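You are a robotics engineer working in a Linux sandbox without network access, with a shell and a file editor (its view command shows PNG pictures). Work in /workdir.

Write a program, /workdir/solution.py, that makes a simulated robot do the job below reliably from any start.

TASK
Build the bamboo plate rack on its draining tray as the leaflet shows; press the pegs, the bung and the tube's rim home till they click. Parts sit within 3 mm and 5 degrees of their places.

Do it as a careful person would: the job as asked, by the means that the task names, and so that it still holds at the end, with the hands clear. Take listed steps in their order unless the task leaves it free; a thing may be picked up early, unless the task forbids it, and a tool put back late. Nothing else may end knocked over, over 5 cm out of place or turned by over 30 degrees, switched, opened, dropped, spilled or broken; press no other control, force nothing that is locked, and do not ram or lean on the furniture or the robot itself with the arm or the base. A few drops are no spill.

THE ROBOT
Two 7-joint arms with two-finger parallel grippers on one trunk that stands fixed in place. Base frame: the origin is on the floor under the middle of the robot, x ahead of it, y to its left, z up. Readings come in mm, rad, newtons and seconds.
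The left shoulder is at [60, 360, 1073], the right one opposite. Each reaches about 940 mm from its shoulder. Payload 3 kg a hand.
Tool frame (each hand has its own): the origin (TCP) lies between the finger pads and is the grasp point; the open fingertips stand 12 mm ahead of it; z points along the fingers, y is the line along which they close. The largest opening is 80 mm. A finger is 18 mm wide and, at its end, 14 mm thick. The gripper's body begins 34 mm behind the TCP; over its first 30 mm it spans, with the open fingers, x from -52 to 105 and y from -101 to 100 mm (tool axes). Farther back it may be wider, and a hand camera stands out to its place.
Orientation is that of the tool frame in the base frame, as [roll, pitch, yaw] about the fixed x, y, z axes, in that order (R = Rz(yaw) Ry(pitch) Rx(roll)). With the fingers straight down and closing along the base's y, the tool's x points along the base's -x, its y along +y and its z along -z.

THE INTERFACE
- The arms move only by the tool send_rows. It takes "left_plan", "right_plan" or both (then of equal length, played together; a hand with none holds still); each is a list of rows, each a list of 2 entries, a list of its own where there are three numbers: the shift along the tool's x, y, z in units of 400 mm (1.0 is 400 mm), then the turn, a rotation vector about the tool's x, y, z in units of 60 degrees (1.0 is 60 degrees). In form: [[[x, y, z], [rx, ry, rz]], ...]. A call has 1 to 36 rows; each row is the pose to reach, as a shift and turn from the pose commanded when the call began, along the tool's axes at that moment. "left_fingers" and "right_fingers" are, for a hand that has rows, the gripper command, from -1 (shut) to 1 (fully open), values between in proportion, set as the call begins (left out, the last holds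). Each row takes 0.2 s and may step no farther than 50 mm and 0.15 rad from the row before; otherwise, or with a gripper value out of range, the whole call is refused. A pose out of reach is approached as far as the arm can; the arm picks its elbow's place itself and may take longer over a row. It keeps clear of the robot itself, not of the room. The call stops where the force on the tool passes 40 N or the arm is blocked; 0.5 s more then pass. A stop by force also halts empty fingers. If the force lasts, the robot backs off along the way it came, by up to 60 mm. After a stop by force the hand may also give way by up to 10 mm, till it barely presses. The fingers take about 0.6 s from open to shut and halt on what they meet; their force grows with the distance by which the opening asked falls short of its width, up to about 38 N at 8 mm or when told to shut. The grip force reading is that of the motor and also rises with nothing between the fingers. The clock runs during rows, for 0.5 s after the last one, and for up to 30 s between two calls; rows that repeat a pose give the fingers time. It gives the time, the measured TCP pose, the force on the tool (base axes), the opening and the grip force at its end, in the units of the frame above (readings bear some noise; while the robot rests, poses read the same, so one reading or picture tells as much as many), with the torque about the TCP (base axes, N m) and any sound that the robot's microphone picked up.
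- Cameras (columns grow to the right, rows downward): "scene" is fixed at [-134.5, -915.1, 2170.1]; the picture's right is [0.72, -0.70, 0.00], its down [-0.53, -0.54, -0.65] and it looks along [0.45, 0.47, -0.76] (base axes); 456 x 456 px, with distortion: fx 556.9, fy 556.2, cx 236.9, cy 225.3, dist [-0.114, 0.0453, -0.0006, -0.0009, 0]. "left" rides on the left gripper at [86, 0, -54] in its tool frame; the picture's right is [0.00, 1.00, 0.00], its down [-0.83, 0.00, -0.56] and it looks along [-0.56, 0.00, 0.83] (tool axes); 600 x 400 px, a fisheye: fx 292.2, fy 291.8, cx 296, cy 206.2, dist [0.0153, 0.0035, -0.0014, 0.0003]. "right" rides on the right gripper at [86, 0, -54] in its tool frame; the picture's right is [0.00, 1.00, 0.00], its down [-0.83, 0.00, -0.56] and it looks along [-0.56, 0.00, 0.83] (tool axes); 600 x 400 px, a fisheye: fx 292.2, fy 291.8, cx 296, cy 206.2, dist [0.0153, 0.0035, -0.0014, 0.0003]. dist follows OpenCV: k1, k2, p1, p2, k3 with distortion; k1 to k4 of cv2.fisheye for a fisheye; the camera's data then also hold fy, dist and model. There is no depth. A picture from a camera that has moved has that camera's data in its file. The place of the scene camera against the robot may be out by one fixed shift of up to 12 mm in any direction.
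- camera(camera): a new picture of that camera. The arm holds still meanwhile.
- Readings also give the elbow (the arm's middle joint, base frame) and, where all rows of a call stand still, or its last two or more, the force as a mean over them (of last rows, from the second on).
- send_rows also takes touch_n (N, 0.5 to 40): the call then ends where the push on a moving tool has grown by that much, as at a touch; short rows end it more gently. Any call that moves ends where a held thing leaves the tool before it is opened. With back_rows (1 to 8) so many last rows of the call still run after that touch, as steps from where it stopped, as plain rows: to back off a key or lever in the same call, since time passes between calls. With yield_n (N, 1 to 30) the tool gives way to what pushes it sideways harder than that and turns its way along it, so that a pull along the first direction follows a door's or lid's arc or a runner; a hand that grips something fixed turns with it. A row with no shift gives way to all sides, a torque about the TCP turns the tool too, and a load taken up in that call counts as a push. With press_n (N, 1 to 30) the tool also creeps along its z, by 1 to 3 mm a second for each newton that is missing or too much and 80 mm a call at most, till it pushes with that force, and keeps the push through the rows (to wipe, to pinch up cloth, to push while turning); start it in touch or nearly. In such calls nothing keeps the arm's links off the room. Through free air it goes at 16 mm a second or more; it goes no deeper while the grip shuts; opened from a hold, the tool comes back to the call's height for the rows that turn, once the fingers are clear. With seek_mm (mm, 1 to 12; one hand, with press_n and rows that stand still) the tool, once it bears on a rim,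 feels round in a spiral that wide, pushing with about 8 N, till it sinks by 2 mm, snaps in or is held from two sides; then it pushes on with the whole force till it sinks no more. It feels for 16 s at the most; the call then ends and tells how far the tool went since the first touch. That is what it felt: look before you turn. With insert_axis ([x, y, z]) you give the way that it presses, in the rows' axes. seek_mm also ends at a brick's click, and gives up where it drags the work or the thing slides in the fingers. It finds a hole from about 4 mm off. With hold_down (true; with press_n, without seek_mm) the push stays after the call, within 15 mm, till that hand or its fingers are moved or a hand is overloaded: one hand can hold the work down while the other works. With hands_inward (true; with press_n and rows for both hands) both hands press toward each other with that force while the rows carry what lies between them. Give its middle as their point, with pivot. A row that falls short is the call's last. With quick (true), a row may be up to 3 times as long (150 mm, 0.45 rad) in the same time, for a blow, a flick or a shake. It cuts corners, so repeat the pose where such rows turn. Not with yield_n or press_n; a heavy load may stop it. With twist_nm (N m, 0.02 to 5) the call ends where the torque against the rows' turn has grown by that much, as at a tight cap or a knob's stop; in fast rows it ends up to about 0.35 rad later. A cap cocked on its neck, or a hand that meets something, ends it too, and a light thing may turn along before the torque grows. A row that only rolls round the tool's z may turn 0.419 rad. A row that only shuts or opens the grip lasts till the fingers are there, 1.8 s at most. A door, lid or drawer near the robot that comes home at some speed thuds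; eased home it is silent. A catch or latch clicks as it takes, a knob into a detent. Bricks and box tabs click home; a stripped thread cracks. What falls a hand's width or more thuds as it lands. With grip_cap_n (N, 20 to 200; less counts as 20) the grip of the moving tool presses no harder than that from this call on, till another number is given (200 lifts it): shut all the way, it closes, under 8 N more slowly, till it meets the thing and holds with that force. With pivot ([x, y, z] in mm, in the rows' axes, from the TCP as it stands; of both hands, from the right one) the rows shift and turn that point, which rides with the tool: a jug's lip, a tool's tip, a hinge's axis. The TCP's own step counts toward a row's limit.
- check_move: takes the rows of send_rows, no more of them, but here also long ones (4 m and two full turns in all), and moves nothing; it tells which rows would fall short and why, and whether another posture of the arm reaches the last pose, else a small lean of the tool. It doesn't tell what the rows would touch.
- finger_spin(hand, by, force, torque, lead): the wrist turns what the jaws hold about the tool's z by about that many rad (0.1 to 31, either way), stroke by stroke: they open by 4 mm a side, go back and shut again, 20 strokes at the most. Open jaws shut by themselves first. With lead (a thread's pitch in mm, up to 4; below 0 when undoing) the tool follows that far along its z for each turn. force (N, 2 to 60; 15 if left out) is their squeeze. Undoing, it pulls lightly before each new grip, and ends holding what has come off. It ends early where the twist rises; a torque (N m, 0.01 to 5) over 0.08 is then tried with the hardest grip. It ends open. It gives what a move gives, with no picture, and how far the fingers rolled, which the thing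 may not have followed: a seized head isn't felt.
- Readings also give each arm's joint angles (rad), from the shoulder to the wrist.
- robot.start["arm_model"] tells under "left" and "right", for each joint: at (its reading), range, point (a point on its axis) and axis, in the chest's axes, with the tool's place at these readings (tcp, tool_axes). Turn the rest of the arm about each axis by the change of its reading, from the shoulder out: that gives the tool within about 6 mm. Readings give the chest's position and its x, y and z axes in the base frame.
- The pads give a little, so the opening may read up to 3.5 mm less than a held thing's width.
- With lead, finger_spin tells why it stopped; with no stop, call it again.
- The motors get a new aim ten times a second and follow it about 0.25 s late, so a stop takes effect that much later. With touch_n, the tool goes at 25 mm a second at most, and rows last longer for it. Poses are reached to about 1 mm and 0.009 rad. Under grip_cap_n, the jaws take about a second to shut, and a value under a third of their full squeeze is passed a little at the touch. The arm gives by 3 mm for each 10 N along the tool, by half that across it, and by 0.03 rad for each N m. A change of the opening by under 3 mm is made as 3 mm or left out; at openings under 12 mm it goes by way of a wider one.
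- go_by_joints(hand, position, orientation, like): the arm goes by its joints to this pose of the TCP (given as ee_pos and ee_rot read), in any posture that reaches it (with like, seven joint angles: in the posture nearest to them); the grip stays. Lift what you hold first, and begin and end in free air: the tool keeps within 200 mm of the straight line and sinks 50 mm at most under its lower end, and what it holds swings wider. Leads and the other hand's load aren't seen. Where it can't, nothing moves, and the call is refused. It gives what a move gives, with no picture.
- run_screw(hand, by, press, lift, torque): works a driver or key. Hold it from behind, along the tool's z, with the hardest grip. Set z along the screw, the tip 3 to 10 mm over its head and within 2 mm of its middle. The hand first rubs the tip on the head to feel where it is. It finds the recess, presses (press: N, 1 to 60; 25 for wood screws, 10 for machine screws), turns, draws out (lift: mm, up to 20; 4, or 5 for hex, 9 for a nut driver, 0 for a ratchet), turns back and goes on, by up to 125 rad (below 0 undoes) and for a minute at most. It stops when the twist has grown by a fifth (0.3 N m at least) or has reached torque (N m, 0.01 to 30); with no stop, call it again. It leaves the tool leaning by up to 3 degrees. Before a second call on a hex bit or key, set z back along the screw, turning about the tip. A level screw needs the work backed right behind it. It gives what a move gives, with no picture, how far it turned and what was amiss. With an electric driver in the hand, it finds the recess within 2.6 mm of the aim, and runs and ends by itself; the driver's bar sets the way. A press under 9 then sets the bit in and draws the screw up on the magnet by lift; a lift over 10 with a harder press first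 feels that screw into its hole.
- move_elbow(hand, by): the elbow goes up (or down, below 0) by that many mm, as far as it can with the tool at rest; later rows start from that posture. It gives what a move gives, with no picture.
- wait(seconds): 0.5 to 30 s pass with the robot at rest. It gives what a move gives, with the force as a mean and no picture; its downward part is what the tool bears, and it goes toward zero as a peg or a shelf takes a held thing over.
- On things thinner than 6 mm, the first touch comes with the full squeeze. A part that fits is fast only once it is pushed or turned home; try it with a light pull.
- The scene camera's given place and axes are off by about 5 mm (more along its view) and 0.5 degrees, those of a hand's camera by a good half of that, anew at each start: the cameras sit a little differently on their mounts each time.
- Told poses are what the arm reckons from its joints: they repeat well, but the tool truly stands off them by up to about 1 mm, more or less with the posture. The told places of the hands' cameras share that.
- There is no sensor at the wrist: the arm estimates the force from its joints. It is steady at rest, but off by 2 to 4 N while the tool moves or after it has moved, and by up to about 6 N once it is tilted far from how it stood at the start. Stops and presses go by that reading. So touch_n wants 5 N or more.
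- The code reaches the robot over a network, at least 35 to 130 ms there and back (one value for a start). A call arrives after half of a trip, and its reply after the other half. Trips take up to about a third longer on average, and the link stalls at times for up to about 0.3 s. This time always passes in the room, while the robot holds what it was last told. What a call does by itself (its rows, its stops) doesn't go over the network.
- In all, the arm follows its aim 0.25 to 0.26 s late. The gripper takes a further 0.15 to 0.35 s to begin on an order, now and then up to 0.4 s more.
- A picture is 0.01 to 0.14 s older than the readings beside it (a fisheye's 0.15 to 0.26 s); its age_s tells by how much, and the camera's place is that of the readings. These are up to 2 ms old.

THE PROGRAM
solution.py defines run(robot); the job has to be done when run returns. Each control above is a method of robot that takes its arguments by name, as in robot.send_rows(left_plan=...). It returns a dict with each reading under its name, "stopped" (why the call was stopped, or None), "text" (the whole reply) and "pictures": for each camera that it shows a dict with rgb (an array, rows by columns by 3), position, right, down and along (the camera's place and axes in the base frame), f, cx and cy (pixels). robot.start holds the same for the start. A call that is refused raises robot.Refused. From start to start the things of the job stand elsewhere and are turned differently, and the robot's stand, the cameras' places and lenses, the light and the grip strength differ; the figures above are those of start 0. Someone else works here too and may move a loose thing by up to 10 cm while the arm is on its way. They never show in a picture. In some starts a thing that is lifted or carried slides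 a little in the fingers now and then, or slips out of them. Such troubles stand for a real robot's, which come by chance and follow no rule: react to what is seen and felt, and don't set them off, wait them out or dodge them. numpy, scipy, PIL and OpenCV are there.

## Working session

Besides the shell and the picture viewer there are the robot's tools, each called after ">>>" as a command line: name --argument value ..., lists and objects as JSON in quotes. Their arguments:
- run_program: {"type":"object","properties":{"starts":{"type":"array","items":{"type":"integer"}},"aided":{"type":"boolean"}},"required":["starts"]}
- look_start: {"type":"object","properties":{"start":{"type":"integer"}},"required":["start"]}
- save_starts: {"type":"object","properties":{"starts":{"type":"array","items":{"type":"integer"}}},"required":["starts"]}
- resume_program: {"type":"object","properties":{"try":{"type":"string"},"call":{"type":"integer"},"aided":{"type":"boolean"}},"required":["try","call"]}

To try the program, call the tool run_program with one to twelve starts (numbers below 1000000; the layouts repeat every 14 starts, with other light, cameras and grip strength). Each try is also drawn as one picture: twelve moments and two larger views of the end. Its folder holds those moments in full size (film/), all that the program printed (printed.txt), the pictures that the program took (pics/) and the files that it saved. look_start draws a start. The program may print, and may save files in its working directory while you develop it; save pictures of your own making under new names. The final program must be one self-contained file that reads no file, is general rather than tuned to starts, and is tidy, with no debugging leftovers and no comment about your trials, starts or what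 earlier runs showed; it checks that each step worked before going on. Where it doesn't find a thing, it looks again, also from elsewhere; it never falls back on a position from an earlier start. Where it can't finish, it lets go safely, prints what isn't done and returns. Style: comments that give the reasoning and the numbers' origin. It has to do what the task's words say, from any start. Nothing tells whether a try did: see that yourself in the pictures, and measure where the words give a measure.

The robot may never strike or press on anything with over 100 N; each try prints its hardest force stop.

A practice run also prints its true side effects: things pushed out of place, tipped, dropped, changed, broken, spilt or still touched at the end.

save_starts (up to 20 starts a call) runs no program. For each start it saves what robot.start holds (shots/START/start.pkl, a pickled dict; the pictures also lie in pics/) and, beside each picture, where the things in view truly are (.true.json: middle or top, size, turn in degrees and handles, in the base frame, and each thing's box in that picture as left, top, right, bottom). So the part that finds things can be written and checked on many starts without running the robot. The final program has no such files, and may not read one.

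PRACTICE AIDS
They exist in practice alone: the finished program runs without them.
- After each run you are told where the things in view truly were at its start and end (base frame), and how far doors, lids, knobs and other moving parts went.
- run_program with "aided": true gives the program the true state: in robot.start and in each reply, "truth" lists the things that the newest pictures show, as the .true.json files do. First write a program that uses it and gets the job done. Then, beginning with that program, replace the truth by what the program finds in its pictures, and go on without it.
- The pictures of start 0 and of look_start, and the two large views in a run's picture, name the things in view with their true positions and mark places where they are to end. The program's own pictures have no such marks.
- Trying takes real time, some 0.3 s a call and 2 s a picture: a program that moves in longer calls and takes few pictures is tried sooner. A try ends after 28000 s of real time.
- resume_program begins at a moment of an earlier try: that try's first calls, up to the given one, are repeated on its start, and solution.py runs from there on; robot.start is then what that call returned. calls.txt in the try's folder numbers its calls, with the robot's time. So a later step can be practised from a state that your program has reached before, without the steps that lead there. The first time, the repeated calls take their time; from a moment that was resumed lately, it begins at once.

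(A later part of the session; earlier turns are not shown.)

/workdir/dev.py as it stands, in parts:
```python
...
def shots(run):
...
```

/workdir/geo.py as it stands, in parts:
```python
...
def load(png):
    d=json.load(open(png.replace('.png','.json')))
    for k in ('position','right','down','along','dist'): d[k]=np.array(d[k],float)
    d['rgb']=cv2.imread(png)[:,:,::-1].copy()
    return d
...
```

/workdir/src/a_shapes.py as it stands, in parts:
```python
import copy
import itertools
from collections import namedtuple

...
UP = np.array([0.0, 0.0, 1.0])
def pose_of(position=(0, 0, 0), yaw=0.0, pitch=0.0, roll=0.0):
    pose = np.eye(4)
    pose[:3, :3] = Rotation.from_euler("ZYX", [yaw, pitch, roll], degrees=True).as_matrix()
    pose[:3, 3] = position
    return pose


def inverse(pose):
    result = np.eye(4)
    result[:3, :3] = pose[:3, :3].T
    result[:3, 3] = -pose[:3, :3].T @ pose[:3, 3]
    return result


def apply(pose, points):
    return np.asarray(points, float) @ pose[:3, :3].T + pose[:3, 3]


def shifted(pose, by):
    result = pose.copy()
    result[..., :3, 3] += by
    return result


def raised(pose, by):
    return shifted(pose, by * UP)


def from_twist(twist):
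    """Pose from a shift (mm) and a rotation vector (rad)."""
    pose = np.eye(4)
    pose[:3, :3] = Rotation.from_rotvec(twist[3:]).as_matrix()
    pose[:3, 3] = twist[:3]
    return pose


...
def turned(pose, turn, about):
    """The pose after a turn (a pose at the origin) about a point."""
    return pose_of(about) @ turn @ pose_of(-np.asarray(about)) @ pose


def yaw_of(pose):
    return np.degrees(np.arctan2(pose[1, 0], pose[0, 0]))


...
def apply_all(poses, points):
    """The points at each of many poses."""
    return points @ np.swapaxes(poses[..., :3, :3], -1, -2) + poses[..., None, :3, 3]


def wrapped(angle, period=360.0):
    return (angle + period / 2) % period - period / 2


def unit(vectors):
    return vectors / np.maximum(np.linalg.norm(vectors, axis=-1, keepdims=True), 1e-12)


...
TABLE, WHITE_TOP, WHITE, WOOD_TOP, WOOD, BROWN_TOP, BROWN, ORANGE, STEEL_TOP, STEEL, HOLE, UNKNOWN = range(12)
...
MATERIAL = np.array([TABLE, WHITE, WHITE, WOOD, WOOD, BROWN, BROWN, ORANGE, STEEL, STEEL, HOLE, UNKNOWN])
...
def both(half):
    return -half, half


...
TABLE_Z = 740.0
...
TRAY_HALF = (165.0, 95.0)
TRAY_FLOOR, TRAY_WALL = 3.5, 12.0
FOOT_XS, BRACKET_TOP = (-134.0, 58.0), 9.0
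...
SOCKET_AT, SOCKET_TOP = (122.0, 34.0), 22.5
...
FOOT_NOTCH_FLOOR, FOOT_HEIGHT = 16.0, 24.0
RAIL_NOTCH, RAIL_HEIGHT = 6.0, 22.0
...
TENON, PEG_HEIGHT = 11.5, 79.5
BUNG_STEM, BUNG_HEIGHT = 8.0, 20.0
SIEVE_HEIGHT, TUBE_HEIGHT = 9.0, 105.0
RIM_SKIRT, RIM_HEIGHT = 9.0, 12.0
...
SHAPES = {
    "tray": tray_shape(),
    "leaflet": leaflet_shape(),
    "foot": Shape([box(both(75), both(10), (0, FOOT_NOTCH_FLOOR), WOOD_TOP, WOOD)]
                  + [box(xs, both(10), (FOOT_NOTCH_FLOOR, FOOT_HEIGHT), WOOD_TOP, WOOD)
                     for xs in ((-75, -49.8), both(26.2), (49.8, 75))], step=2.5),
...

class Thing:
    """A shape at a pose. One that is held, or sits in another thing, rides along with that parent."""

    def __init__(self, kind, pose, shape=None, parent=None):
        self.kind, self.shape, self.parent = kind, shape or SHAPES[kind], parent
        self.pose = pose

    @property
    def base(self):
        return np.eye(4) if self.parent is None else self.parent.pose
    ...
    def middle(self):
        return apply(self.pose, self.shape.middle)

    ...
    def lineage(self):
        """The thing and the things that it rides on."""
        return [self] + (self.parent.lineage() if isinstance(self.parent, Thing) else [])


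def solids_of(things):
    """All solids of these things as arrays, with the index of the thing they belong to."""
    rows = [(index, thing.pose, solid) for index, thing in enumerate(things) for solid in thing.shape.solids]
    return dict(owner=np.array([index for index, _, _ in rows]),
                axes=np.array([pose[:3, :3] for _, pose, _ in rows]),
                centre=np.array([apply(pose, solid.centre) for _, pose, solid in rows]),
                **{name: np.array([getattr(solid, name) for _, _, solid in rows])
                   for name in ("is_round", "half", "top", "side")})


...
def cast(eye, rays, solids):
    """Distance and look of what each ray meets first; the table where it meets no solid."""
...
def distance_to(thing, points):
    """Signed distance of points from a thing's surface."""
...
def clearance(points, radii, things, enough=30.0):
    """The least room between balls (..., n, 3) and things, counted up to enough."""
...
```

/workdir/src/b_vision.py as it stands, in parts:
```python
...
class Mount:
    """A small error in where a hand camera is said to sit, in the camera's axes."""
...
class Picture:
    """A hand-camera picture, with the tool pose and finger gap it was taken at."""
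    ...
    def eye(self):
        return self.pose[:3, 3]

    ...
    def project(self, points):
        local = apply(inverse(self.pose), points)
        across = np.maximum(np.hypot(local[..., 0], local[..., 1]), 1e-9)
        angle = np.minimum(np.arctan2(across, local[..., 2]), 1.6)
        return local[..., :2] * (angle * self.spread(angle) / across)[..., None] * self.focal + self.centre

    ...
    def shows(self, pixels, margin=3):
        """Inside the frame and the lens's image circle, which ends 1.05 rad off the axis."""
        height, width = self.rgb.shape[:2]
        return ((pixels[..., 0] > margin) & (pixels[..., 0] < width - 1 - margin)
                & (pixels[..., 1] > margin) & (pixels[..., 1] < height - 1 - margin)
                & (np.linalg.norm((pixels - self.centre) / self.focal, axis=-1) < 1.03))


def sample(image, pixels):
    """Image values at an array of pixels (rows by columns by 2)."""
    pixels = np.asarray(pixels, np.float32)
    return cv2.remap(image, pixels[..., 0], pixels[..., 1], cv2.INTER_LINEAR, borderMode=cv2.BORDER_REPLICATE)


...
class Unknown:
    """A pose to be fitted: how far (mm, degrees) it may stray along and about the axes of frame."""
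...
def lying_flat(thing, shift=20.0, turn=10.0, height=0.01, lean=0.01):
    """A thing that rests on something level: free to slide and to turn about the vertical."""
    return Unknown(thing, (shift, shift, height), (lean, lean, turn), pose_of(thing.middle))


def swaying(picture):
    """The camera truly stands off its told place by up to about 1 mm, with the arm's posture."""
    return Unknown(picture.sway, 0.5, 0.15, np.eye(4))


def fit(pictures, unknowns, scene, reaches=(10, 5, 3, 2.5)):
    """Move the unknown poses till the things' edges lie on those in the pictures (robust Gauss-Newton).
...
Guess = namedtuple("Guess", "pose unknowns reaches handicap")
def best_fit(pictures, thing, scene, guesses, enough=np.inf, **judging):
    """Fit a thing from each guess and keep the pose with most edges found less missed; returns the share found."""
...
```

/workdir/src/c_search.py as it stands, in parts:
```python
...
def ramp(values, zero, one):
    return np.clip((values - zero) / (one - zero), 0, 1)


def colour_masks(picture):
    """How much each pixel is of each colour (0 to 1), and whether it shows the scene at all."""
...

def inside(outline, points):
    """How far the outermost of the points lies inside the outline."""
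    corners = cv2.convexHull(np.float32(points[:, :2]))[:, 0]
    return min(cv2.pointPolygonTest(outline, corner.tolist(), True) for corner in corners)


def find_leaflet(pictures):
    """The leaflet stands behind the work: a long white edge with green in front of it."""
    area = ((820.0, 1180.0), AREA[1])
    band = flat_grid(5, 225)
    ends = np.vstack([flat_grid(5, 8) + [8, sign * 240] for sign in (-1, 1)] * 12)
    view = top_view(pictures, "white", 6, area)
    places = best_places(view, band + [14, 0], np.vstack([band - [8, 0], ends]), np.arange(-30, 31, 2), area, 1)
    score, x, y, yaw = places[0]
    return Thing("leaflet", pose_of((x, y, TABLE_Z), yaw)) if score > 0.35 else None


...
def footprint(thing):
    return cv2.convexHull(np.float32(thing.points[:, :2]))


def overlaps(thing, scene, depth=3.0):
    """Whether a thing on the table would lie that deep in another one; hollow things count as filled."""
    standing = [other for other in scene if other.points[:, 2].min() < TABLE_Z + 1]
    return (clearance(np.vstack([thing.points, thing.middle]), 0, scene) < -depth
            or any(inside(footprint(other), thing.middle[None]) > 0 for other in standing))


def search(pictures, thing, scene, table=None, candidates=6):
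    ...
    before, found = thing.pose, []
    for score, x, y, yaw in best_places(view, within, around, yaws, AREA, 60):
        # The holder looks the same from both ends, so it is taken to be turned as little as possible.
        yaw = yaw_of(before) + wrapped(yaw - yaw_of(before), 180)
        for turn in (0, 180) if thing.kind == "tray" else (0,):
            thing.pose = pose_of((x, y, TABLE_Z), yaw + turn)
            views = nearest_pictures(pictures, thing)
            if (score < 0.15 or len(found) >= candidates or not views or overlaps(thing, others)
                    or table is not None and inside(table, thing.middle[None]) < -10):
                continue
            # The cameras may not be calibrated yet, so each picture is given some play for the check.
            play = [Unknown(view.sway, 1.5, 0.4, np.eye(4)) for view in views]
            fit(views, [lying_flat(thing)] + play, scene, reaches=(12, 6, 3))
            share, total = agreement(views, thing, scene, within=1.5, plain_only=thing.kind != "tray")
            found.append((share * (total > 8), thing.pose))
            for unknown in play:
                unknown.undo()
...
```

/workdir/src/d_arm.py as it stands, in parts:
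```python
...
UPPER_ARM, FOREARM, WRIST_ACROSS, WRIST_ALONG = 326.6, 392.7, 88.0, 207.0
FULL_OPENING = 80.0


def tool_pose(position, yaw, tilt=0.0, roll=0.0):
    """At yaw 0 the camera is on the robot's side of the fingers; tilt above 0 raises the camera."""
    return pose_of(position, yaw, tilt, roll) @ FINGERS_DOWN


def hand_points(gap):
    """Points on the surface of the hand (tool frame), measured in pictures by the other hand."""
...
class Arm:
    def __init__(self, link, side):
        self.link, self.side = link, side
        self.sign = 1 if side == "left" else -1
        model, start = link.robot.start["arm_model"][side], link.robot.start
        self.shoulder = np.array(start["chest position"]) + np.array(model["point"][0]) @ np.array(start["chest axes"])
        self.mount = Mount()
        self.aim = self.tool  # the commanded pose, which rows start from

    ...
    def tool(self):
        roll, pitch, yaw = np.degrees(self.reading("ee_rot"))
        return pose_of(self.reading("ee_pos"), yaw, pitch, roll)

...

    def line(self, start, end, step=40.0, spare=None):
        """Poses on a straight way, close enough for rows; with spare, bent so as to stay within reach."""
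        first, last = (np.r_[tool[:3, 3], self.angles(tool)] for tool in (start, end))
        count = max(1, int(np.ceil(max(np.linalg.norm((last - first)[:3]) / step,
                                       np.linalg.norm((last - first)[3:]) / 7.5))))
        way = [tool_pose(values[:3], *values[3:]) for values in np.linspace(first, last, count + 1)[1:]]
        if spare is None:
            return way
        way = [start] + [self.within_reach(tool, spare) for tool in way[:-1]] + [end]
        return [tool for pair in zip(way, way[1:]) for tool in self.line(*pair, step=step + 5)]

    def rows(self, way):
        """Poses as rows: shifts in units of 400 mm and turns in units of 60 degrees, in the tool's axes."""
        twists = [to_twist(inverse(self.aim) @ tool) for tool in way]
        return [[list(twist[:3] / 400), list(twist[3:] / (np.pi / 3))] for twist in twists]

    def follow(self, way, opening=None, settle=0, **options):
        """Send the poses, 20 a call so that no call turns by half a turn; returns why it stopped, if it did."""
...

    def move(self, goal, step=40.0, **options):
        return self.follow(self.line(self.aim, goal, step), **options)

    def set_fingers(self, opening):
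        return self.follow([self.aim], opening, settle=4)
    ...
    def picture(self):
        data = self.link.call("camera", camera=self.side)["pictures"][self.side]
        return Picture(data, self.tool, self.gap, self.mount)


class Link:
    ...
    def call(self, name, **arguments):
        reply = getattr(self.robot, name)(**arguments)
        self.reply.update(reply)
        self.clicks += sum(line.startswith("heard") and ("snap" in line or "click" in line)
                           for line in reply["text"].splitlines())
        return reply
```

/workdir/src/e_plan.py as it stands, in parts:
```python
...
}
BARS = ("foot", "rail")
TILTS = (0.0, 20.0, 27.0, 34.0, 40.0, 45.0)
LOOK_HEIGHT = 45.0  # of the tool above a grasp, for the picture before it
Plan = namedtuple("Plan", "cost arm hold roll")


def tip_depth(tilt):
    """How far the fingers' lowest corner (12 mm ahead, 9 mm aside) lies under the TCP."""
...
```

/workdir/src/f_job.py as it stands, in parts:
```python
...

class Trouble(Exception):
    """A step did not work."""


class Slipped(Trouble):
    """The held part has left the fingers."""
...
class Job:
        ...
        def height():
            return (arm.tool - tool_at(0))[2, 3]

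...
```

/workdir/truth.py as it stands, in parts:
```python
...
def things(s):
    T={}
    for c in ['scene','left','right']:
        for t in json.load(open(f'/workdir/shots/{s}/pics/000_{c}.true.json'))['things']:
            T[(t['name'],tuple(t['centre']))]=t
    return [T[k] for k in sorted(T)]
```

```bash
cd /workdir && python3 - <<'E'
p='src/c_search.py'; s=open(p).read()
old=s[s.index("def inside(outline, points):"):s.index("def find_leaflet")]
new='''def inside(outline, points):
    """How far each point lies inside a convex outline."""
    normals = unit(np.roll(outline, -1, axis=0) - outline)[:, ::-1] * [1, -1]
    normals *= np.sign((outline.mean(axis=0) - outline[0]) @ normals[0])
    return (points[..., :2] @ normals.T - np.sum(outline * normals, axis=1)).min(axis=-1)


'''
s=s.replace(old,new)
s=s.replace("return cv2.convexHull(np.float32(thing.points[:, :2]))\n","return cv2.convexHull(np.float32(thing.points[:, :2]))[:, 0]\n")
s=s.replace("inside(footprint(other), thing.middle[None])","inside(footprint(other), thing.middle)").replace("inside(table, thing.middle[None])","inside(table, thing.middle)")
open(p,'w').write(s)
p='src/a_shapes.py'; s=open(p).read()
s=s.replace('''class Thing:
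    """A shape at a pose.''','''BARS = ("foot", "rail")
# The parts look the same from both ends, or from all sides, so it is only this axis and its roll that matter.
AXES = {kind: np.eye(3)[0 if kind in BARS else 2] for kind in SHAPES}


class Thing:
    """A shape at a pose.''')
s=s.replace('''def solids_of(things):''','''def rested(kind, pose, on=TABLE_Z):
    """The pose, raised or lowered till the part's lowest point is at this height."""
    return raised(pose, on - apply(pose, SHAPES[kind].points)[:, 2].min())


def solids_of(things):''')
open(p,'w').write(s)
E
cat > src/c_trace.py <<'E'


# ----------------------------------------------------------------------------
# Tracing a part that has fallen, however it lies. What the known things don't explain in
# several pictures outlines it in space; the edge fit then tells which way up it is.
# ----------------------------------------------------------------------------

COLOURS = {"bung": "orange", "rim": "white", "sieve": "grey"}  # all else is wood
MAY_LOOK = {"wood": (WOOD, BROWN, HOLE, ORANGE), "orange": (ORANGE,), "white": (WHITE, STEEL), "grey": (WHITE, STEEL)}
RANDOM = np.random.default_rng(0)


def evidence(picture, colour, scene, table):
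    """At half size: up to 1 where a part of this colour shows, -1 where none can be; and the known things' distance."""
    masks = colour_masks(picture)
    rows, columns = np.indices(picture.rgb.shape[:2])[:, ::2, ::2]
    rays = picture.rays(np.stack([columns, rows], axis=-1).astype(float))
    distance, look = (values.reshape(rows.shape) for values in cast(picture.eye, rays.reshape(-1, 3), solids_of(scene)))
    ground = picture.eye + rays * ((TABLE_Z - picture.eye[2]) / np.minimum(rays[..., 2:], -1e-3))
    look[(look == TABLE) & (inside(table, ground) < 8)] = UNKNOWN
    explained = ndimage.binary_dilation(np.isin(MATERIAL[look], MAY_LOOK[colour] + (UNKNOWN,)), iterations=2)
    # On its own colour, a part shows only by shading where the known surface should be even.
    depth = np.minimum(distance, 2000.0)
    even = ((ndimage.maximum_filter(look, 5) == ndimage.minimum_filter(look, 5)) & (look != UNKNOWN)
            & (ndimage.maximum_filter(np.abs(ndimage.laplace(depth)), 3) < 2))
    shading = ramp(ndimage.morphological_gradient(picture.looks[::2, ::2, 0], 3), 0.06, 0.2) * even
    share = masks[colour][::2, ::2]
    score = np.where(explained, np.maximum(share, shading) * (1 + shading), 2 * share) - 1
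    return score.astype(np.float32), depth.astype(np.float32)


class Trace:
    """The evidence for a part in each cell of the space over an area, up to 150 mm high."""

    def __init__(self, pictures, kind, scene, table, area):
        self.kind, self.shape = kind, SHAPES[kind]
        limits = np.array([*area, (TABLE_Z, TABLE_Z + 150)])
        self.corner, self.cell = limits[:, 0], np.cbrt(np.prod(np.diff(limits)) / 1e6)  # a million cells
        axes = [np.arange(low + self.cell / 2, high, self.cell, dtype=np.float32) for low, high in limits]
        self.points = np.stack(np.meshgrid(*axes, indexing="ij"), axis=-1)
        total, count = np.zeros((2, *self.points.shape[:3]), np.float32)
        for picture in pictures:
            score, depth = evidence(picture, COLOURS.get(kind, "wood"), scene, table)
            for index, points in enumerate(self.points):
                pixels = picture.project(points)
                shown = (picture.shows(pixels) & (sample(picture.masks["seen"], pixels) > 0.99)
                         & (np.linalg.norm(points - picture.eye, axis=-1) < sample(depth, pixels / 2) + 3))
                total[index] += shown * sample(score, pixels / 2)
                count[index] += shown
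        self.grid = total / np.maximum(count, 3)
        body = RANDOM.uniform(self.shape.low, self.shape.high, (4000, 3))
        depth = distance_to(Thing(kind, np.eye(4)), body)
        self.body = body[(-3 < depth) & (depth < -0.5)][:200] - self.shape.middle

    def scores(self, middles, turns):
        points = self.body @ turns.as_matrix().transpose(0, 2, 1) + middles[:, None]
        cells = np.floor((points - self.corner) / self.cell).astype(int) + 1
        cells = np.clip(cells, 0, np.add(self.grid.shape, 1))
        return np.pad(self.grid, 1, constant_values=-1)[tuple(cells.transpose(2, 0, 1))].mean(axis=1)

    def take_best(self, count=3000):
        """The best score and pose, by breeding from the best of many; that place is then struck out."""
        blurred = ndimage.uniform_filter(np.maximum(self.grid, 0) ** 3, max(2, int(8 / self.cell))).ravel().clip(1e-9)
        middles = self.points.reshape(-1, 3)[RANDOM.choice(blurred.size, count, p=blurred / blurred.sum(dtype=float))]
        # Most things come to rest standing or lying, a few leaning.
        pitches = RANDOM.choice([0, 90], count) + RANDOM.choice([0, 30], count, p=[0.7, 0.3]) * RANDOM.normal(size=count)
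        turns = Rotation.from_euler("ZY", np.c_[RANDOM.uniform(0, 360, count), pitches], degrees=True)
        scores = self.scores(middles, turns)
        for spread in np.geomspace(0.3 * self.shape.radius + 2, 1.0, 12):
            best = np.argsort(-scores)[:count // 15]
            parents = np.resize(best, count)
            sizes = spread * RANDOM.random((count, 1)) * (np.arange(count) >= len(best))[:, None]
            middles = middles[parents] + sizes * RANDOM.normal(size=(count, 3))
            turns = Rotation.from_rotvec(sizes / self.shape.radius * RANDOM.normal(size=(count, 3))) * turns[parents]
            scores = self.scores(middles, turns)
        best = scores.argmax()
        pose = from_twist(np.r_[middles[best], turns[best].as_rotvec()]) @ pose_of(-self.shape.middle)
        near = np.linalg.norm(self.points - middles[best], axis=-1) < self.shape.radius + 5
        self.grid[near] = np.minimum(self.grid[near], np.where(distance_to(Thing(self.kind, pose), self.points[near]) < 5, 0, 1))
        return scores[best], pose


def alike_poses(kind, pose):
    """The poses that fill much the same space: a bar's rolls, either end up, and the turns of the rim's bar."""
    shape = SHAPES[kind]
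    axis = pose[:3, :3] @ AXES[kind]
    axis *= np.copysign(1, axis[2])
    heading, slope = np.degrees(np.arctan2(axis[1], axis[0])), np.degrees(np.arcsin(min(axis[2], 1)))
    if kind in BARS:
        turns = [pose_of(pitch=-slope, roll=roll) for roll in range(0, 360, 30)]
    else:
        turns = [pose_of(pitch=90 - slope + flip) @ pose_of(yaw=yaw)
                 for flip in ((0,) if kind in ("tube", "sieve") else (0, 180))
                 for yaw in (range(0, 180, 30) if kind == "rim" else (0,))]
    return [pose_of(apply(pose, shape.middle), heading) @ turn @ pose_of(-shape.middle) for turn in turns]


def squared(thing):
    """The thing's pose, turned the least way to stand or lie level."""
    up = thing.pose[2, :3]
    sides = np.vstack([np.eye(3), -np.eye(3)] if thing.kind in BARS else [UP, -UP, unit(up * [1, 1, 0])])
    side = thing.pose[:3, :3] @ sides[(sides @ up).argmax()]
    turn = Rotation.align_vectors([UP], [side])[0].as_rotvec()
    return turned(thing.pose, from_twist(np.r_[0, 0, 0, turn]), thing.middle)


def locate(pictures, part, scene, table, centre):
    """Move a part to where the pictures show it within 180 mm of centre; tells whether they do."""
    def free():
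        return [Unknown(part, 4.0, 8.0, pose_of(part.middle))] + [swaying(picture) for picture in pictures]

    def level():
        return [lying_flat(part, 4.0, 8.0)] + [swaying(picture) for picture in pictures]

    others, before = [thing for thing in scene if part not in thing.lineage()], part.pose
    trace = Trace(pictures, part.kind, others, table, centre[:2, None] + np.array(both(180.0)))
    for _ in range(3):
        score, pose = trace.take_best()
        note("   trace", part.kind, score, apply(pose, part.shape.middle), pose[:3, :3] @ AXES[part.kind])
        if score < 0.05:
            break
        guesses = [Guess(alike, free, (9, 5, 3), 0) for alike in alike_poses(part.kind, pose)]
        best_fit(pictures, part, scene, guesses, plain_only=False)
        # Where it fits as well lying level on the table or the tray's floor, that gives its height better.
        guesses = [Guess(rested(part.kind, squared(part), TABLE_Z + floor), level, (4, 3), 0) for floor in (0, TRAY_FLOOR)]
        if best_fit(pictures, part, scene, guesses + [Guess(part.pose, free, (3,), 0.06)], plain_only=False) > 0.45:
            return True
    part.pose = before
    return False
E
cat >> dev.py <<'E'
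def note(*w):
    if VERBOSE[0]:
        def f(x):
            if isinstance(x,(tuple,list)): return '('+' '.join(f(y) for y in x)+')'
            return '%.2f'%x if isinstance(x,(float,np.floating)) else str(x)
        print(*[f(x) for x in w])
VERBOSE=[True]
def table_of(run):
    s=pickle.load(open(sorted(glob.glob(f'/workdir/runs/{run}*/shots.pkl'))[0],'rb'))[-1]
    return cv2.boxPoints(cv2.minAreaRect(np.float32(s['table']).reshape(-1,2)))
E
for r in 023_start0 024_start5 024_start6 024_start10; do echo $r; grep -E "^(find|SLIPPED|placed peg)" runs/$r/log.txt | tail -12 | cut -c1-90; done; ls src
```

```text
023_start0
placed peg 0.66 ([-0.04 -0.01 -0.44] [ 0.32 -0.04  0.  ]) (0.92 26.65) pic197
placed peg 0.83 ([-0.05  0.24 -0.65] [ 0.48  0.14 -0.  ]) (0.93 25.71) pic213
placed peg 0.98 ([-0.31  0.06 -0.3 ] [ 0.35 -0.37  0.  ]) (0.79 17.93) pic229
placed peg 1.41 ([ 0.41 -0.24  0.86] [-0.35  0.47 -0.  ]) (0.73 14.57) pic244
placed peg 0.57 ([ 0.18 -0.07 -0.28] [0.12 0.17 0.  ]) (1.00 24.85) pic259
placed peg 0.43 ([ 0.02 -0.03 -0.39] [-0.12 -0.01 -0.  ]) (0.94 32.50) pic273
placed peg 0.52 ([ 0.19  0.01 -0.29] [0.15 0.14 0.  ]) (0.95 33.04) pic287
SLIPPED tube [ 793.36 -299.35  782.6 ]
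find tube True [ 822.92 -400.52  740.  ] pic314
find tube False [ 822.92 -400.52  740.  ] pic320
find tube False [ 822.92 -400.52  740.  ] pic322
find tube False [ 822.92 -400.52  740.  ] pic324
024_start5
find foot False [803.14 304.08 740.  ] pic73
find foot True [832.1  329.26 740.  ] pic75
find foot False [832.1  329.26 740.  ] pic81
find foot True [832.21 327.82 740.  ] pic83
find foot False [832.21 327.82 740.  ] pic89
find foot True [832.5 327.4 740. ] pic91
find foot False [832.5 327.4 740. ] pic97
find foot True [832.46 327.3  740.  ] pic99
find foot True [832.72 326.85 740.  ] pic105
find foot True [832.82 326.74 740.  ] pic111
find foot True [832.67 326.68 740.  ] pic117
find foot True [832.64 326.74 740.  ] pic123
024_start6
SLIPPED foot [568.49  71.01 779.5 ]
find foot True [664.81 438.13 740.  ] pic70
024_start10
placed peg 0.64 ([-0.1  -0.22  0.07] [ 0.26 -0.11  0.  ]) (0.54 13.94) pic119
placed peg 0.36 ([-0.01  0.07 -0.34] [ 0.11  0.01 -0.  ]) (0.87 17.61) pic133
placed peg 0.43 ([ 0.01  0.15 -0.11] [-0.19  0.01  0.  ]) (1.00 8.00) pic153
placed peg 1.42 ([-0.56 -0.26 -0.05] [ 0.27 -0.52  0.  ]) (0.04 13.27) pic174
a_shapes.py
b_vision.py
c_search.py
c_trace.py
d_arm.py
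e_plan.py
f_job.py
```

```bash
cd /workdir && cat > src/e_plan.py <<'E'


# ----------------------------------------------------------------------------
# Planning: which hand takes a part, and how, so that it can also put it down.
# ----------------------------------------------------------------------------

# width: across the jaws; play: how much wider they open on the way in and out; tip: of the fingers above the part's
# underside; period: the turn after which it fits its seat again; entry: how far it sinks into the seat before release.
Grip = namedtuple("Grip", "width play tip period entry")
GRIPS = {
    "foot": Grip(20.0, 18.0, 8.0, 180, BRACKET_TOP - TRAY_FLOOR),
    "rail": Grip(22.0, 20.0, 6.0, 180, FOOT_HEIGHT - FOOT_NOTCH_FLOOR + RAIL_NOTCH),
    "peg": Grip(13.0, 8.0, 50.0, 15, TENON),
    "bung": Grip(21.0, 17.0, 9.5, 15, BUNG_STEM),
    "sieve": Grip(54.0, 14.0, 4.0, 15, 3.0),
    "tube": Grip(54.0, 18.0, 80.0, 15, SOCKET_TOP - TRAY_FLOOR - SIEVE_HEIGHT),
    "rim": Grip(59.6, 14.4, 2.0, 180, RIM_SKIRT),
}
# The fingers don't fit into the socket beside the sieve, so it sinks the rest of the way by itself.
SIEVE_FALL = SOCKET_TOP - TRAY_FLOOR - GRIPS["sieve"].entry
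TILTS = (0.0, 20.0, 27.0, 34.0, 40.0, 45.0)
MOST_TILT = 53.0  # beyond it the hand's body meets the table
LOOK_HEIGHT = 45.0  # of the tool above a grasp, for the picture before it
DETOUR = 2.0  # the cost of putting a part down on the way and taking it anew

# hold: the tool in the part's frame; pick and put: how the part leans in the jaws, from how it lay and from its goal.
Plan = namedtuple("Plan", "cost arm hold width pick goal put")
NO_PLAN = Plan(np.inf, *[None] * 6)


def cheapest(plans):
    return min([NO_PLAN, *plans], key=lambda plan: plan.cost)


def shortfall(value, least, wish):
    """0 at the wish and above, 1 at the least that will do, endless below it."""
    return np.where(value < least, np.inf, np.maximum((wish - value) / (wish - least), 0) ** 2)


def rate_hand(tools, opening, scene):
    """How tight the room is for the hand at each of these poses."""
    points = hand_points(opening)
    world, is_tip = apply_all(tools, points), points[:, 2] > -10
    tips, body = world[:, is_tip], world[:, ~is_tip]
    # The fingertips work close to what carries the part, whose place is known best.
    fixed = [thing for thing in scene if thing.lineage()[-1].kind == "tray" and thing.kind != "peg"]
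    near = np.minimum(clearance(tips, 0, fixed, 1.0), tips[..., 2].min(axis=1) - TABLE_Z)
    room = np.min([clearance(tips, 0, [thing for thing in scene if thing not in fixed], 12.0),
                   clearance(body, 2, scene, 12.0), body[..., 2].min(axis=1) - TABLE_Z], axis=0)
    return np.where((near < 0.5) | (-tools[:, 2, 2] < np.cos(np.radians(MOST_TILT))), np.inf, shortfall(room, 2.5, 12))


def rate(arm, tools, opening, scene):
    """How awkward each tool pose is for the arm, among these things."""
    shape, tools = tools.shape[:-2], tools.reshape(-1, 4, 4)
    cost = np.zeros(len(tools))
    for poses in (raised(tools, LOOK_HEIGHT), tools):
        reach, bend, roll, balls = arm.posture(poses)
        cost = np.maximum(cost, shortfall(reach, 4, 30) + shortfall(bend, 5, 15) + shortfall(roll, 22, 45))
    able = np.isfinite(cost)
    cost[able] += (rate_hand(tools[able], opening, scene)
                   + shortfall(clearance(balls[able], WRIST_RADIUS, scene, 12.0), 2.5, 12))
    return cost.reshape(shape)


def rate_own_room(kind, holds):
    """How near the hand's body comes to the part that it holds."""
    points = hand_points(GRIPS[kind].width)
    return shortfall(clearance(apply_all(holds, points[points[:, 2] < -30]), 0, [Thing(kind, np.eye(4))]), 3, 6)


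def resting_places(kind, posture, yaws, scene, table):
    """Free places on the table for a part in this posture, and how cramped or near the edge each is."""
    spots = itertools.product(range(540, 861, 40), range(-560, 561, 40), yaws)
    places = np.array([pose_of((x, y, 0), yaw) for x, y, yaw in spots]) @ posture
    points = SHAPES[kind].points
    points = apply_all(places, points[::len(points) // 40])
    costs = shortfall(clearance(points, 0, scene, 130.0), 22, 130) + shortfall(inside(table, points).min(axis=1), 20, 130)
    return places[np.isfinite(costs)], costs[np.isfinite(costs)]


# -- upright parts ------------------------------------------------------------


def tip_depth(tilt):
    """How far the fingers' lowest corner (12 mm ahead, 9 mm aside) lies under the TCP."""
    return 12 * np.cos(np.radians(tilt)) + 9 * np.abs(np.sin(np.radians(tilt)))


@functools.cache
def holds_of(kind):
    """Tool poses in the part's frame (by yaw, then all the rest), and how much less good each is."""
    offsets = np.arange(-90, 91, 15) if kind == "rail" else (-62, -15, 0, 15, 62) if kind == "foot" else [0]
    choices = list(itertools.product(TILTS, offsets))
    holds = np.array([tool_pose((offset, 0, GRIPS[kind].tip + tip_depth(tilt)), 0, tilt) for tilt, offset in choices])
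    costs = np.array([0.3 * (tilt / 45) ** 2 + 0.5 * (offset / 90) ** 2 for tilt, offset in choices])
    turns = np.array([pose_of(yaw=yaw) for yaw in range(0, 360, 180 if kind in BARS else 15)])
    return turns[:, None] @ holds, costs + rate_own_room(kind, holds)


def rolls_of(kind):
    """A bar at the end of the reach may be taken or set down leaning; 12 degrees gain 40 mm and still fit."""
    angles = (0, -6, 6, -12, 12) if kind in BARS else (0,)
    rolls = [pose_of((0, 0, 3 + 10 * abs(np.sin(np.radians(angle)))), roll=angle) @ pose_of((0, 0, -3))
             for angle in angles]
    return np.array(rolls), np.abs(angles) / 10


def rate_holds(arm, kind, pose, holds, scene):
    """The cost of each hold on a part at this pose, and the best roll for it."""
    rolls, costs = rolls_of(kind)
    rated = rate(arm, pose @ rolls[:, None, None] @ holds, GRIPS[kind].width + GRIPS[kind].play, scene)
    rated += costs[:, None, None]
    return rated.min(axis=0), rolls[rated.argmin(axis=0)]


def rate_picks(arms, kind, pose, scene, whim=0.0):
    """For each arm and hold, the cost of taking a part from this pose, and the roll to take it with."""
    holds, costs = holds_of(kind)
    rated = {arm: rate_holds(arm, kind, pose, holds, scene) for arm in arms}
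    return {arm: (picks + costs + whim * RANDOM.random(picks.shape), rolls) for arm, (picks, rolls) in rated.items()}


def release_pose(goal):
    return raised(goal.pose, SIEVE_FALL * (goal.kind == "sieve" and goal.parent is not None))


def rate_puts(arms, goal, scene):
    """The same for setting a part down."""
    return {arm: rate_holds(arm, goal.kind, release_pose(goal), holds_of(goal.kind)[0], scene) for arm in arms}


def combine(picks, puts, goal):
    """The best plan from these costs. The part may arrive turned by any multiple of its period."""
    holds, grip, plans = holds_of(goal.kind)[0], GRIPS[goal.kind], []
    for arm, turn in itertools.product(picks, range(0, 360, grip.period)):
        steps = turn * len(holds) // 360
        put_costs, put_rolls = (np.roll(values, -steps, axis=0) for values in puts[arm])
        total = picks[arm][0] + put_costs
        best = np.unravel_index(total.argmin(), total.shape)
        spin = pose_of(yaw=turn)
        plans.append(Plan(total[best] + 0.02 * abs(wrapped(turn + yaw_of(goal.pose) - picks_yaw(picks))) / 180, arm, holds[best], grip.width,
                          picks[arm][1][best], Thing(goal.kind, goal.pose @ spin, parent=goal.parent),
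                          inverse(spin) @ put_rolls[best] @ spin))
    return cheapest(plans)
E
python3 - <<'E'
p='/workdir/src/e_plan.py'; s=open(p).read()
s=s[:s.index("def combine(")]
s+='''def combine(part, picks, goal, puts):
    """The best plan from these costs. The part may arrive turned by any multiple of its period."""
    holds, grip, plans = holds_of(part.kind)[0], GRIPS[part.kind], []
    for arm, turn in itertools.product(picks, range(0, 360, grip.period)):
        put_costs, put_rolls = (np.roll(values, -turn * len(holds) // 360, axis=0) for values in puts[arm])
        spin = pose_of(yaw=turn)
        total = picks[arm][0] + put_costs + abs(wrapped(yaw_of(goal.pose @ spin) - yaw_of(part.pose))) / 5000
        best = np.unravel_index(total.argmin(), total.shape)
        plans.append(Plan(total[best], arm, holds[best], grip.width, picks[arm][1][best],
                          Thing(part.kind, goal.pose @ spin, parent=goal.parent), inverse(spin) @ put_rolls[best] @ spin))
    return cheapest(plans)


def plan_move(arms, part, seat, scene, table, whim):
    """How to take an upright part, and where to: its seat, or a resting place if no one hold serves both ends."""
    kind = part.kind
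    picks, puts = rate_picks(arms, kind, part.pose, scene, whim), rate_puts(arms, seat, scene)
    best = combine(part, picks, seat, puts)
    least = DETOUR + sum(min(costs.min() for costs, _ in rated.values()) for rated in (picks, puts))
    if kind == "peg" or best.cost <= least:  # a peg does not stand safely by itself
        return best
    yaws = range(0, 180, 30) if kind in BARS else range(0, 180, 60) if kind == "rim" else (0,)
    places, _ = resting_places(kind, raised(np.eye(4), TABLE_Z), yaws, scene, table)
    # Both arms reach best in the middle of the table's near side.
    for pose in sorted(places, key=lambda pose: np.hypot(pose[0, 3] - 500, pose[1, 3]))[:60]:
        rest = Thing(kind, pose)
        first = combine(part, picks, rest, rate_puts(arms, rest, scene))
        if first.cost + DETOUR < best.cost:
            second = combine(rest, rate_picks(arms, kind, pose, scene), seat, puts)
            best = cheapest([best, first._replace(cost=first.cost + DETOUR + second.cost)])
    return best


# -- fallen parts -------------------------------------------------------------
# Near the table the hand can tilt by some 45 degrees either way about the line that the jaws close along,
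# but hardly at all about any other. So a part is righted by quarter turns about that line.

PAD = np.array(list(itertools.product(range(-7, 8, 2), [0], range(-10, 11, 2))), float)  # 2 mm inside its edges


def turns_to_go(kind, pose):
    """How many quarter turns a part is from upright; a bar on its side or back has to go by way of its end."""
    along, _, up = pose[2, :3]
    return 0 if up > 0.7 else 1 if (abs(along) if kind in BARS else up + 1.4) > 0.7 else 2


def laid(kind, closing):
    """The part's pose with its middle at the origin, its axis along x, and this direction in it along y."""
    pose, axis = np.eye(4), AXES[kind]
    closing = unit(closing - axis * (closing @ axis))
    pose[:3, :3] = axis, closing, np.cross(axis, closing)
    return pose @ pose_of(-SHAPES[kind].middle)


def closings_of(part):
    """The directions in a part that the jaws could close along, as it lies."""
    up = part.pose[2, :3]
    if part.kind in BARS:
        return [direction for direction in np.vstack([np.eye(3)[1:], -np.eye(3)[1:]]) if abs(direction @ up) < 0.75]
    angles = np.arctan2(up[1], up[0]) + np.radians(np.arange(0, 360, 30))
    return [direction for direction in np.c_[np.cos(angles), np.sin(angles), 0 * angles] if abs(direction @ up) < 0.1]


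def pinches(kind, closing, width, pose):
    """The holds along this closing direction that clear the table at this pose, and how poorly each holds."""
    frame, half = laid(kind, closing), np.ptp(SHAPES[kind].points @ AXES[kind]) / 2
    step = max(3, half / 6)
    spots = itertools.product(np.arange(-6, 7) * step, [0], range(-15, 16, 3))
    spots = np.array([pose_of(spot) for spot in spots])
    holds = inverse(frame) @ spots[:, None] @ np.array([tool_pose((0, 0, 0), 0, tilt) for tilt in range(0, 360, 5)])
    holds = holds[-(pose @ holds)[..., 2, 2] > np.cos(np.radians(MOST_TILT))]
    part = Thing(kind, np.eye(4))
    touch = np.all([distance_to(part, apply_all(holds, PAD + (0, side * (width / 2 - 0.1), 0))) < 0.01
                    for side in (-1, 1)], axis=0)
    # A long patch in the middle of the pads holds best, and best of all near the part's middle.
    shares = touch / np.maximum(touch.sum(axis=1, keepdims=True), 1)
    centres = shares @ PAD
    length = np.sqrt(12 * np.maximum(shares @ np.sum(PAD ** 2, axis=1) - np.sum(centres ** 2, axis=1), 0))
    costs = (shortfall(length, 5, 18) + 0.5 * np.sum(centres ** 2, axis=1) / 10 ** 2
             + 0.5 * ((frame @ holds)[:, 0, 3] / 90) ** 2)
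    holds, costs = holds[np.isfinite(costs)], costs[np.isfinite(costs)]
    costs += rate_own_room(kind, holds)
    able = np.isfinite(costs + rate_hand(pose @ holds, width + GRIPS[kind].play, []))
    return holds[able], costs[able]


def postures_of(kind, closing):
    """Each way to set a part down over the origin with this direction level: its pose, its lean, and the cost."""
    shape = SHAPES[kind]
    for quarter in range(4):
        pose = rested(kind, pose_of(pitch=90 * quarter) @ laid(kind, closing))
        # A small, low part rights itself from a lean; the bung, which tips soonest, from 24 degrees.
        squat = kind not in BARS + ("peg",) and np.ptp(apply(pose, shape.points)[:, 2]) < 25
        for lean in (0, -6, 6, -12, 12) if squat else (0,):
            leaning = rested(kind, turned(pose, pose_of(pitch=lean), (0, 0, TABLE_Z)))
            yield pose, inverse(pose) @ leaning, 2 * DETOUR * turns_to_go(kind, pose) + abs(lean) / 20


def find_rest(plan, part, scene, table, whim):
    """Complete a plan, whose goal is as yet a posture over the origin, with a roomy place near by."""
    places, costs = resting_places(part.kind, plan.goal.pose, range(0, 360, 30), scene, table)
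    costs += np.linalg.norm(places[:, :2, 3] - part.middle[:2], axis=1) / 600 + whim * RANDOM.random(len(costs))
    tools = places @ plan.put @ plan.hold
    costs += rate(plan.arm, tools, plan.width + GRIPS[part.kind].play, scene)
    if not len(costs):
        return NO_PLAN
    return plan._replace(cost=plan.cost + costs.min(), goal=Thing(part.kind, places[costs.argmin()]))


def plan_turn(arms, part, scene, table, whim):
    """Take a part however it lies, and set it down in the open, a quarter turn nearer to upright if that can be."""
    kind, plans = part.kind, []
    for closing in closings_of(part):
        width = np.ptp(part.shape.points @ closing) if kind in BARS else GRIPS[kind].width
        opening, direction = width + GRIPS[kind].play, part.pose[:3, :3] @ closing
        # The jaws may close level on a bar that leans sideways; they turn it as they do.
        slope = np.arcsin(direction[2])
        for share in (0, 1) if abs(slope) > 0.05 else (0,):
            turn = from_twist(np.r_[0, 0, 0, share * slope * unit(np.cross(UP, direction))])
            pose = turned(part.pose, turn, part.middle)
            holds, costs = pinches(kind, closing, width, pose)
            if not len(holds):
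                continue
            costs += 2 * share * abs(slope) + whim * RANDOM.random(len(costs))
            picks = {arm: costs + rate(arm, pose @ holds, opening, scene) for arm in arms}
            for posture, lean, cost in postures_of(kind, closing):
                puts = cost + rate_hand(posture @ lean @ holds, opening, [])
                plans += [Plan((picks[arm] + puts).min(), arm, holds[(picks[arm] + puts).argmin()], width,
                               inverse(part.pose) @ pose, Thing(kind, posture), lean) for arm in arms]
    plans = sorted((plan for plan in plans if np.isfinite(plan.cost)), key=lambda plan: plan.cost)
    return cheapest(find_rest(plan, part, scene, table, whim) for plan in plans[:3])


def plan_aside(arm, part, scene, table, whim):
    """Where to set down a part that is already in the hand."""
    hold, plans = inverse(part.local), []
    closing = np.round(hold[:3, 1]) if part.kind in BARS else hold[:3, 1]
    for posture, lean, cost in postures_of(part.kind, closing):
        plan = Plan(cost, arm, hold, arm.gap, None, Thing(part.kind, posture), lean)
        plans.append(find_rest(plan, part, scene, table, whim))
    return cheapest(plans)


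def plan_step(arms, part, seat, scene, table, whim):
    """The next move that brings a part nearer to its seat. With whim, chance varies the choice of hold."""
    scene = [thing for thing in scene if thing is not part]
    plan = NO_PLAN if turns_to_go(part.kind, part.pose) else plan_move(arms, part, seat, scene, table, whim)
    return plan if plan.arm else plan_turn(arms, part, scene, table, whim)


# -- the tray -----------------------------------------------------------------

WALL_WIDTH, WALL_OPENING = 3.0, 16.0


def wall_holds():
    """Pinches of the tray's wall away from brackets, boss and socket, the fingertips 1.5 mm over its floor."""
    x, y = np.array(TRAY_HALF) - WALL_WIDTH / 2
    spots = [(along, sign * y, 0) for along in (-90, -40, 10) for sign in (-1, 1)] + [(-x, 0, 90), (x, -20, 90)]
    return np.array([tool_pose((x, y, TRAY_FLOOR + 1.5 + tip_depth(tilt)), yaw + turn, tilt)
                     for (x, y, yaw), turn, tilt in itertools.product(spots, (0, 180), (0, 20, 34))])


def reach_cost(arms, seat, shift=(0, 0, 0)):
    """How awkward a seat is by its distance alone."""
    moved = Thing(seat.kind, shifted(seat.pose, shift), parent=seat.parent)
    return min(costs.min() for costs, _ in rate_puts(arms, moved, []).values())


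def plan_pull(arms, tray, seat, scene, table):
    """A short, free slide of the tray that brings the seat into reach: cost, arm, tool pose and shift."""
    others = [thing for thing in scene if tray not in thing.lineage()]
    tools, pulls = tray.pose @ wall_holds(), [(np.inf, None, None, None)]
    for length, heading in itertools.product((20, 32, 44, 60, 80), range(120, 241, 15)):
        shift = apply(pose_of(yaw=heading), (length, 0, 0))
        on_way = [Thing("tray", shifted(tray.pose, share * shift)) for share in (0.5, 1)]
        if inside(table, on_way[-1].points).min() < 5 or any(overlaps(thing, others, depth=-4.0) for thing in on_way):
            continue
        cost = reach_cost(arms, seat, shift) + (length / 60) ** 2
        for arm in arms if cost < min(pull[0] for pull in pulls) else ():
            rated = rate(arm, tools, WALL_OPENING, [thing for thing in scene if thing is not tray])
            rated = np.maximum(rated, rate(arm, shifted(tools, shift), WALL_OPENING, others))
            pulls.append((cost + rated.min(), arm, wall_holds()[rated.argmin()], shift))
    return min(pulls, key=lambda pull: pull[0])
'''
open(p,'w').write(s)
p='/workdir/src/a_shapes.py'; s=open(p).read()
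s=s.replace("import copy\n","import copy\nimport functools\n"); open(p,'w').write(s)
p='/workdir/src/d_arm.py'; s=open(p).read()
s=s.replace("FULL_OPENING = 80.0\n","WRIST_RADIUS = 62.0  # of the balls that cover the wrist and the forearm\nFULL_OPENING = 80.0\n")
s=s.replace('''        reply = getattr(self.robot, name)(**arguments)
''','''        try:
            reply = getattr(self.robot, name)(**arguments)
        except self.robot.Refused as refusal:
            raise Trouble(f"{name} was refused ({refusal})") from refusal
''')
s=s.replace('''def tool_pose(position''','''class Trouble(Exception):
    """A step did not work."""


def tool_pose(position''')
old=s[s.index("    def line(self"):s.index("    def rows(self")]
new='''    def line(self, start, end, step=40.0):
        """Poses on a straight way, close enough for rows."""
        first, last = (np.r_[tool[:3, 3], self.angles(tool)] for tool in (start, end))
        count = max(1, int(np.ceil(max(np.linalg.norm((last - first)[:3]) / step,
                                       np.linalg.norm((last - first)[3:]) / 7.5))))
        return [tool_pose(values[:3], *values[3:]) for values in np.linspace(first, last, count + 1)[1:]]

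    def through(self, poses, step):
        return [tool for pair in zip(poses, poses[1:]) for tool in self.line(*pair, step)]

'''
s=s.replace(old,new)
s=s.replace('''    def move(self, goal, step=40.0, **options):
        return self.follow(self.line(self.aim, goal, step), **options)

''','')
s=s.replace('''        return Picture(data, self.tool, self.gap, self.mount)
''','''        self.last_picture = Picture(data, self.tool, self.gap, self.mount)
        return self.last_picture
''')
s=s.replace('''        self.mount = Mount()
        self.aim''','''        self.mount, self.last_picture = Mount(), None
        self.aim''')
open(p,'w').write(s)
E
```

```text
(no output)
```

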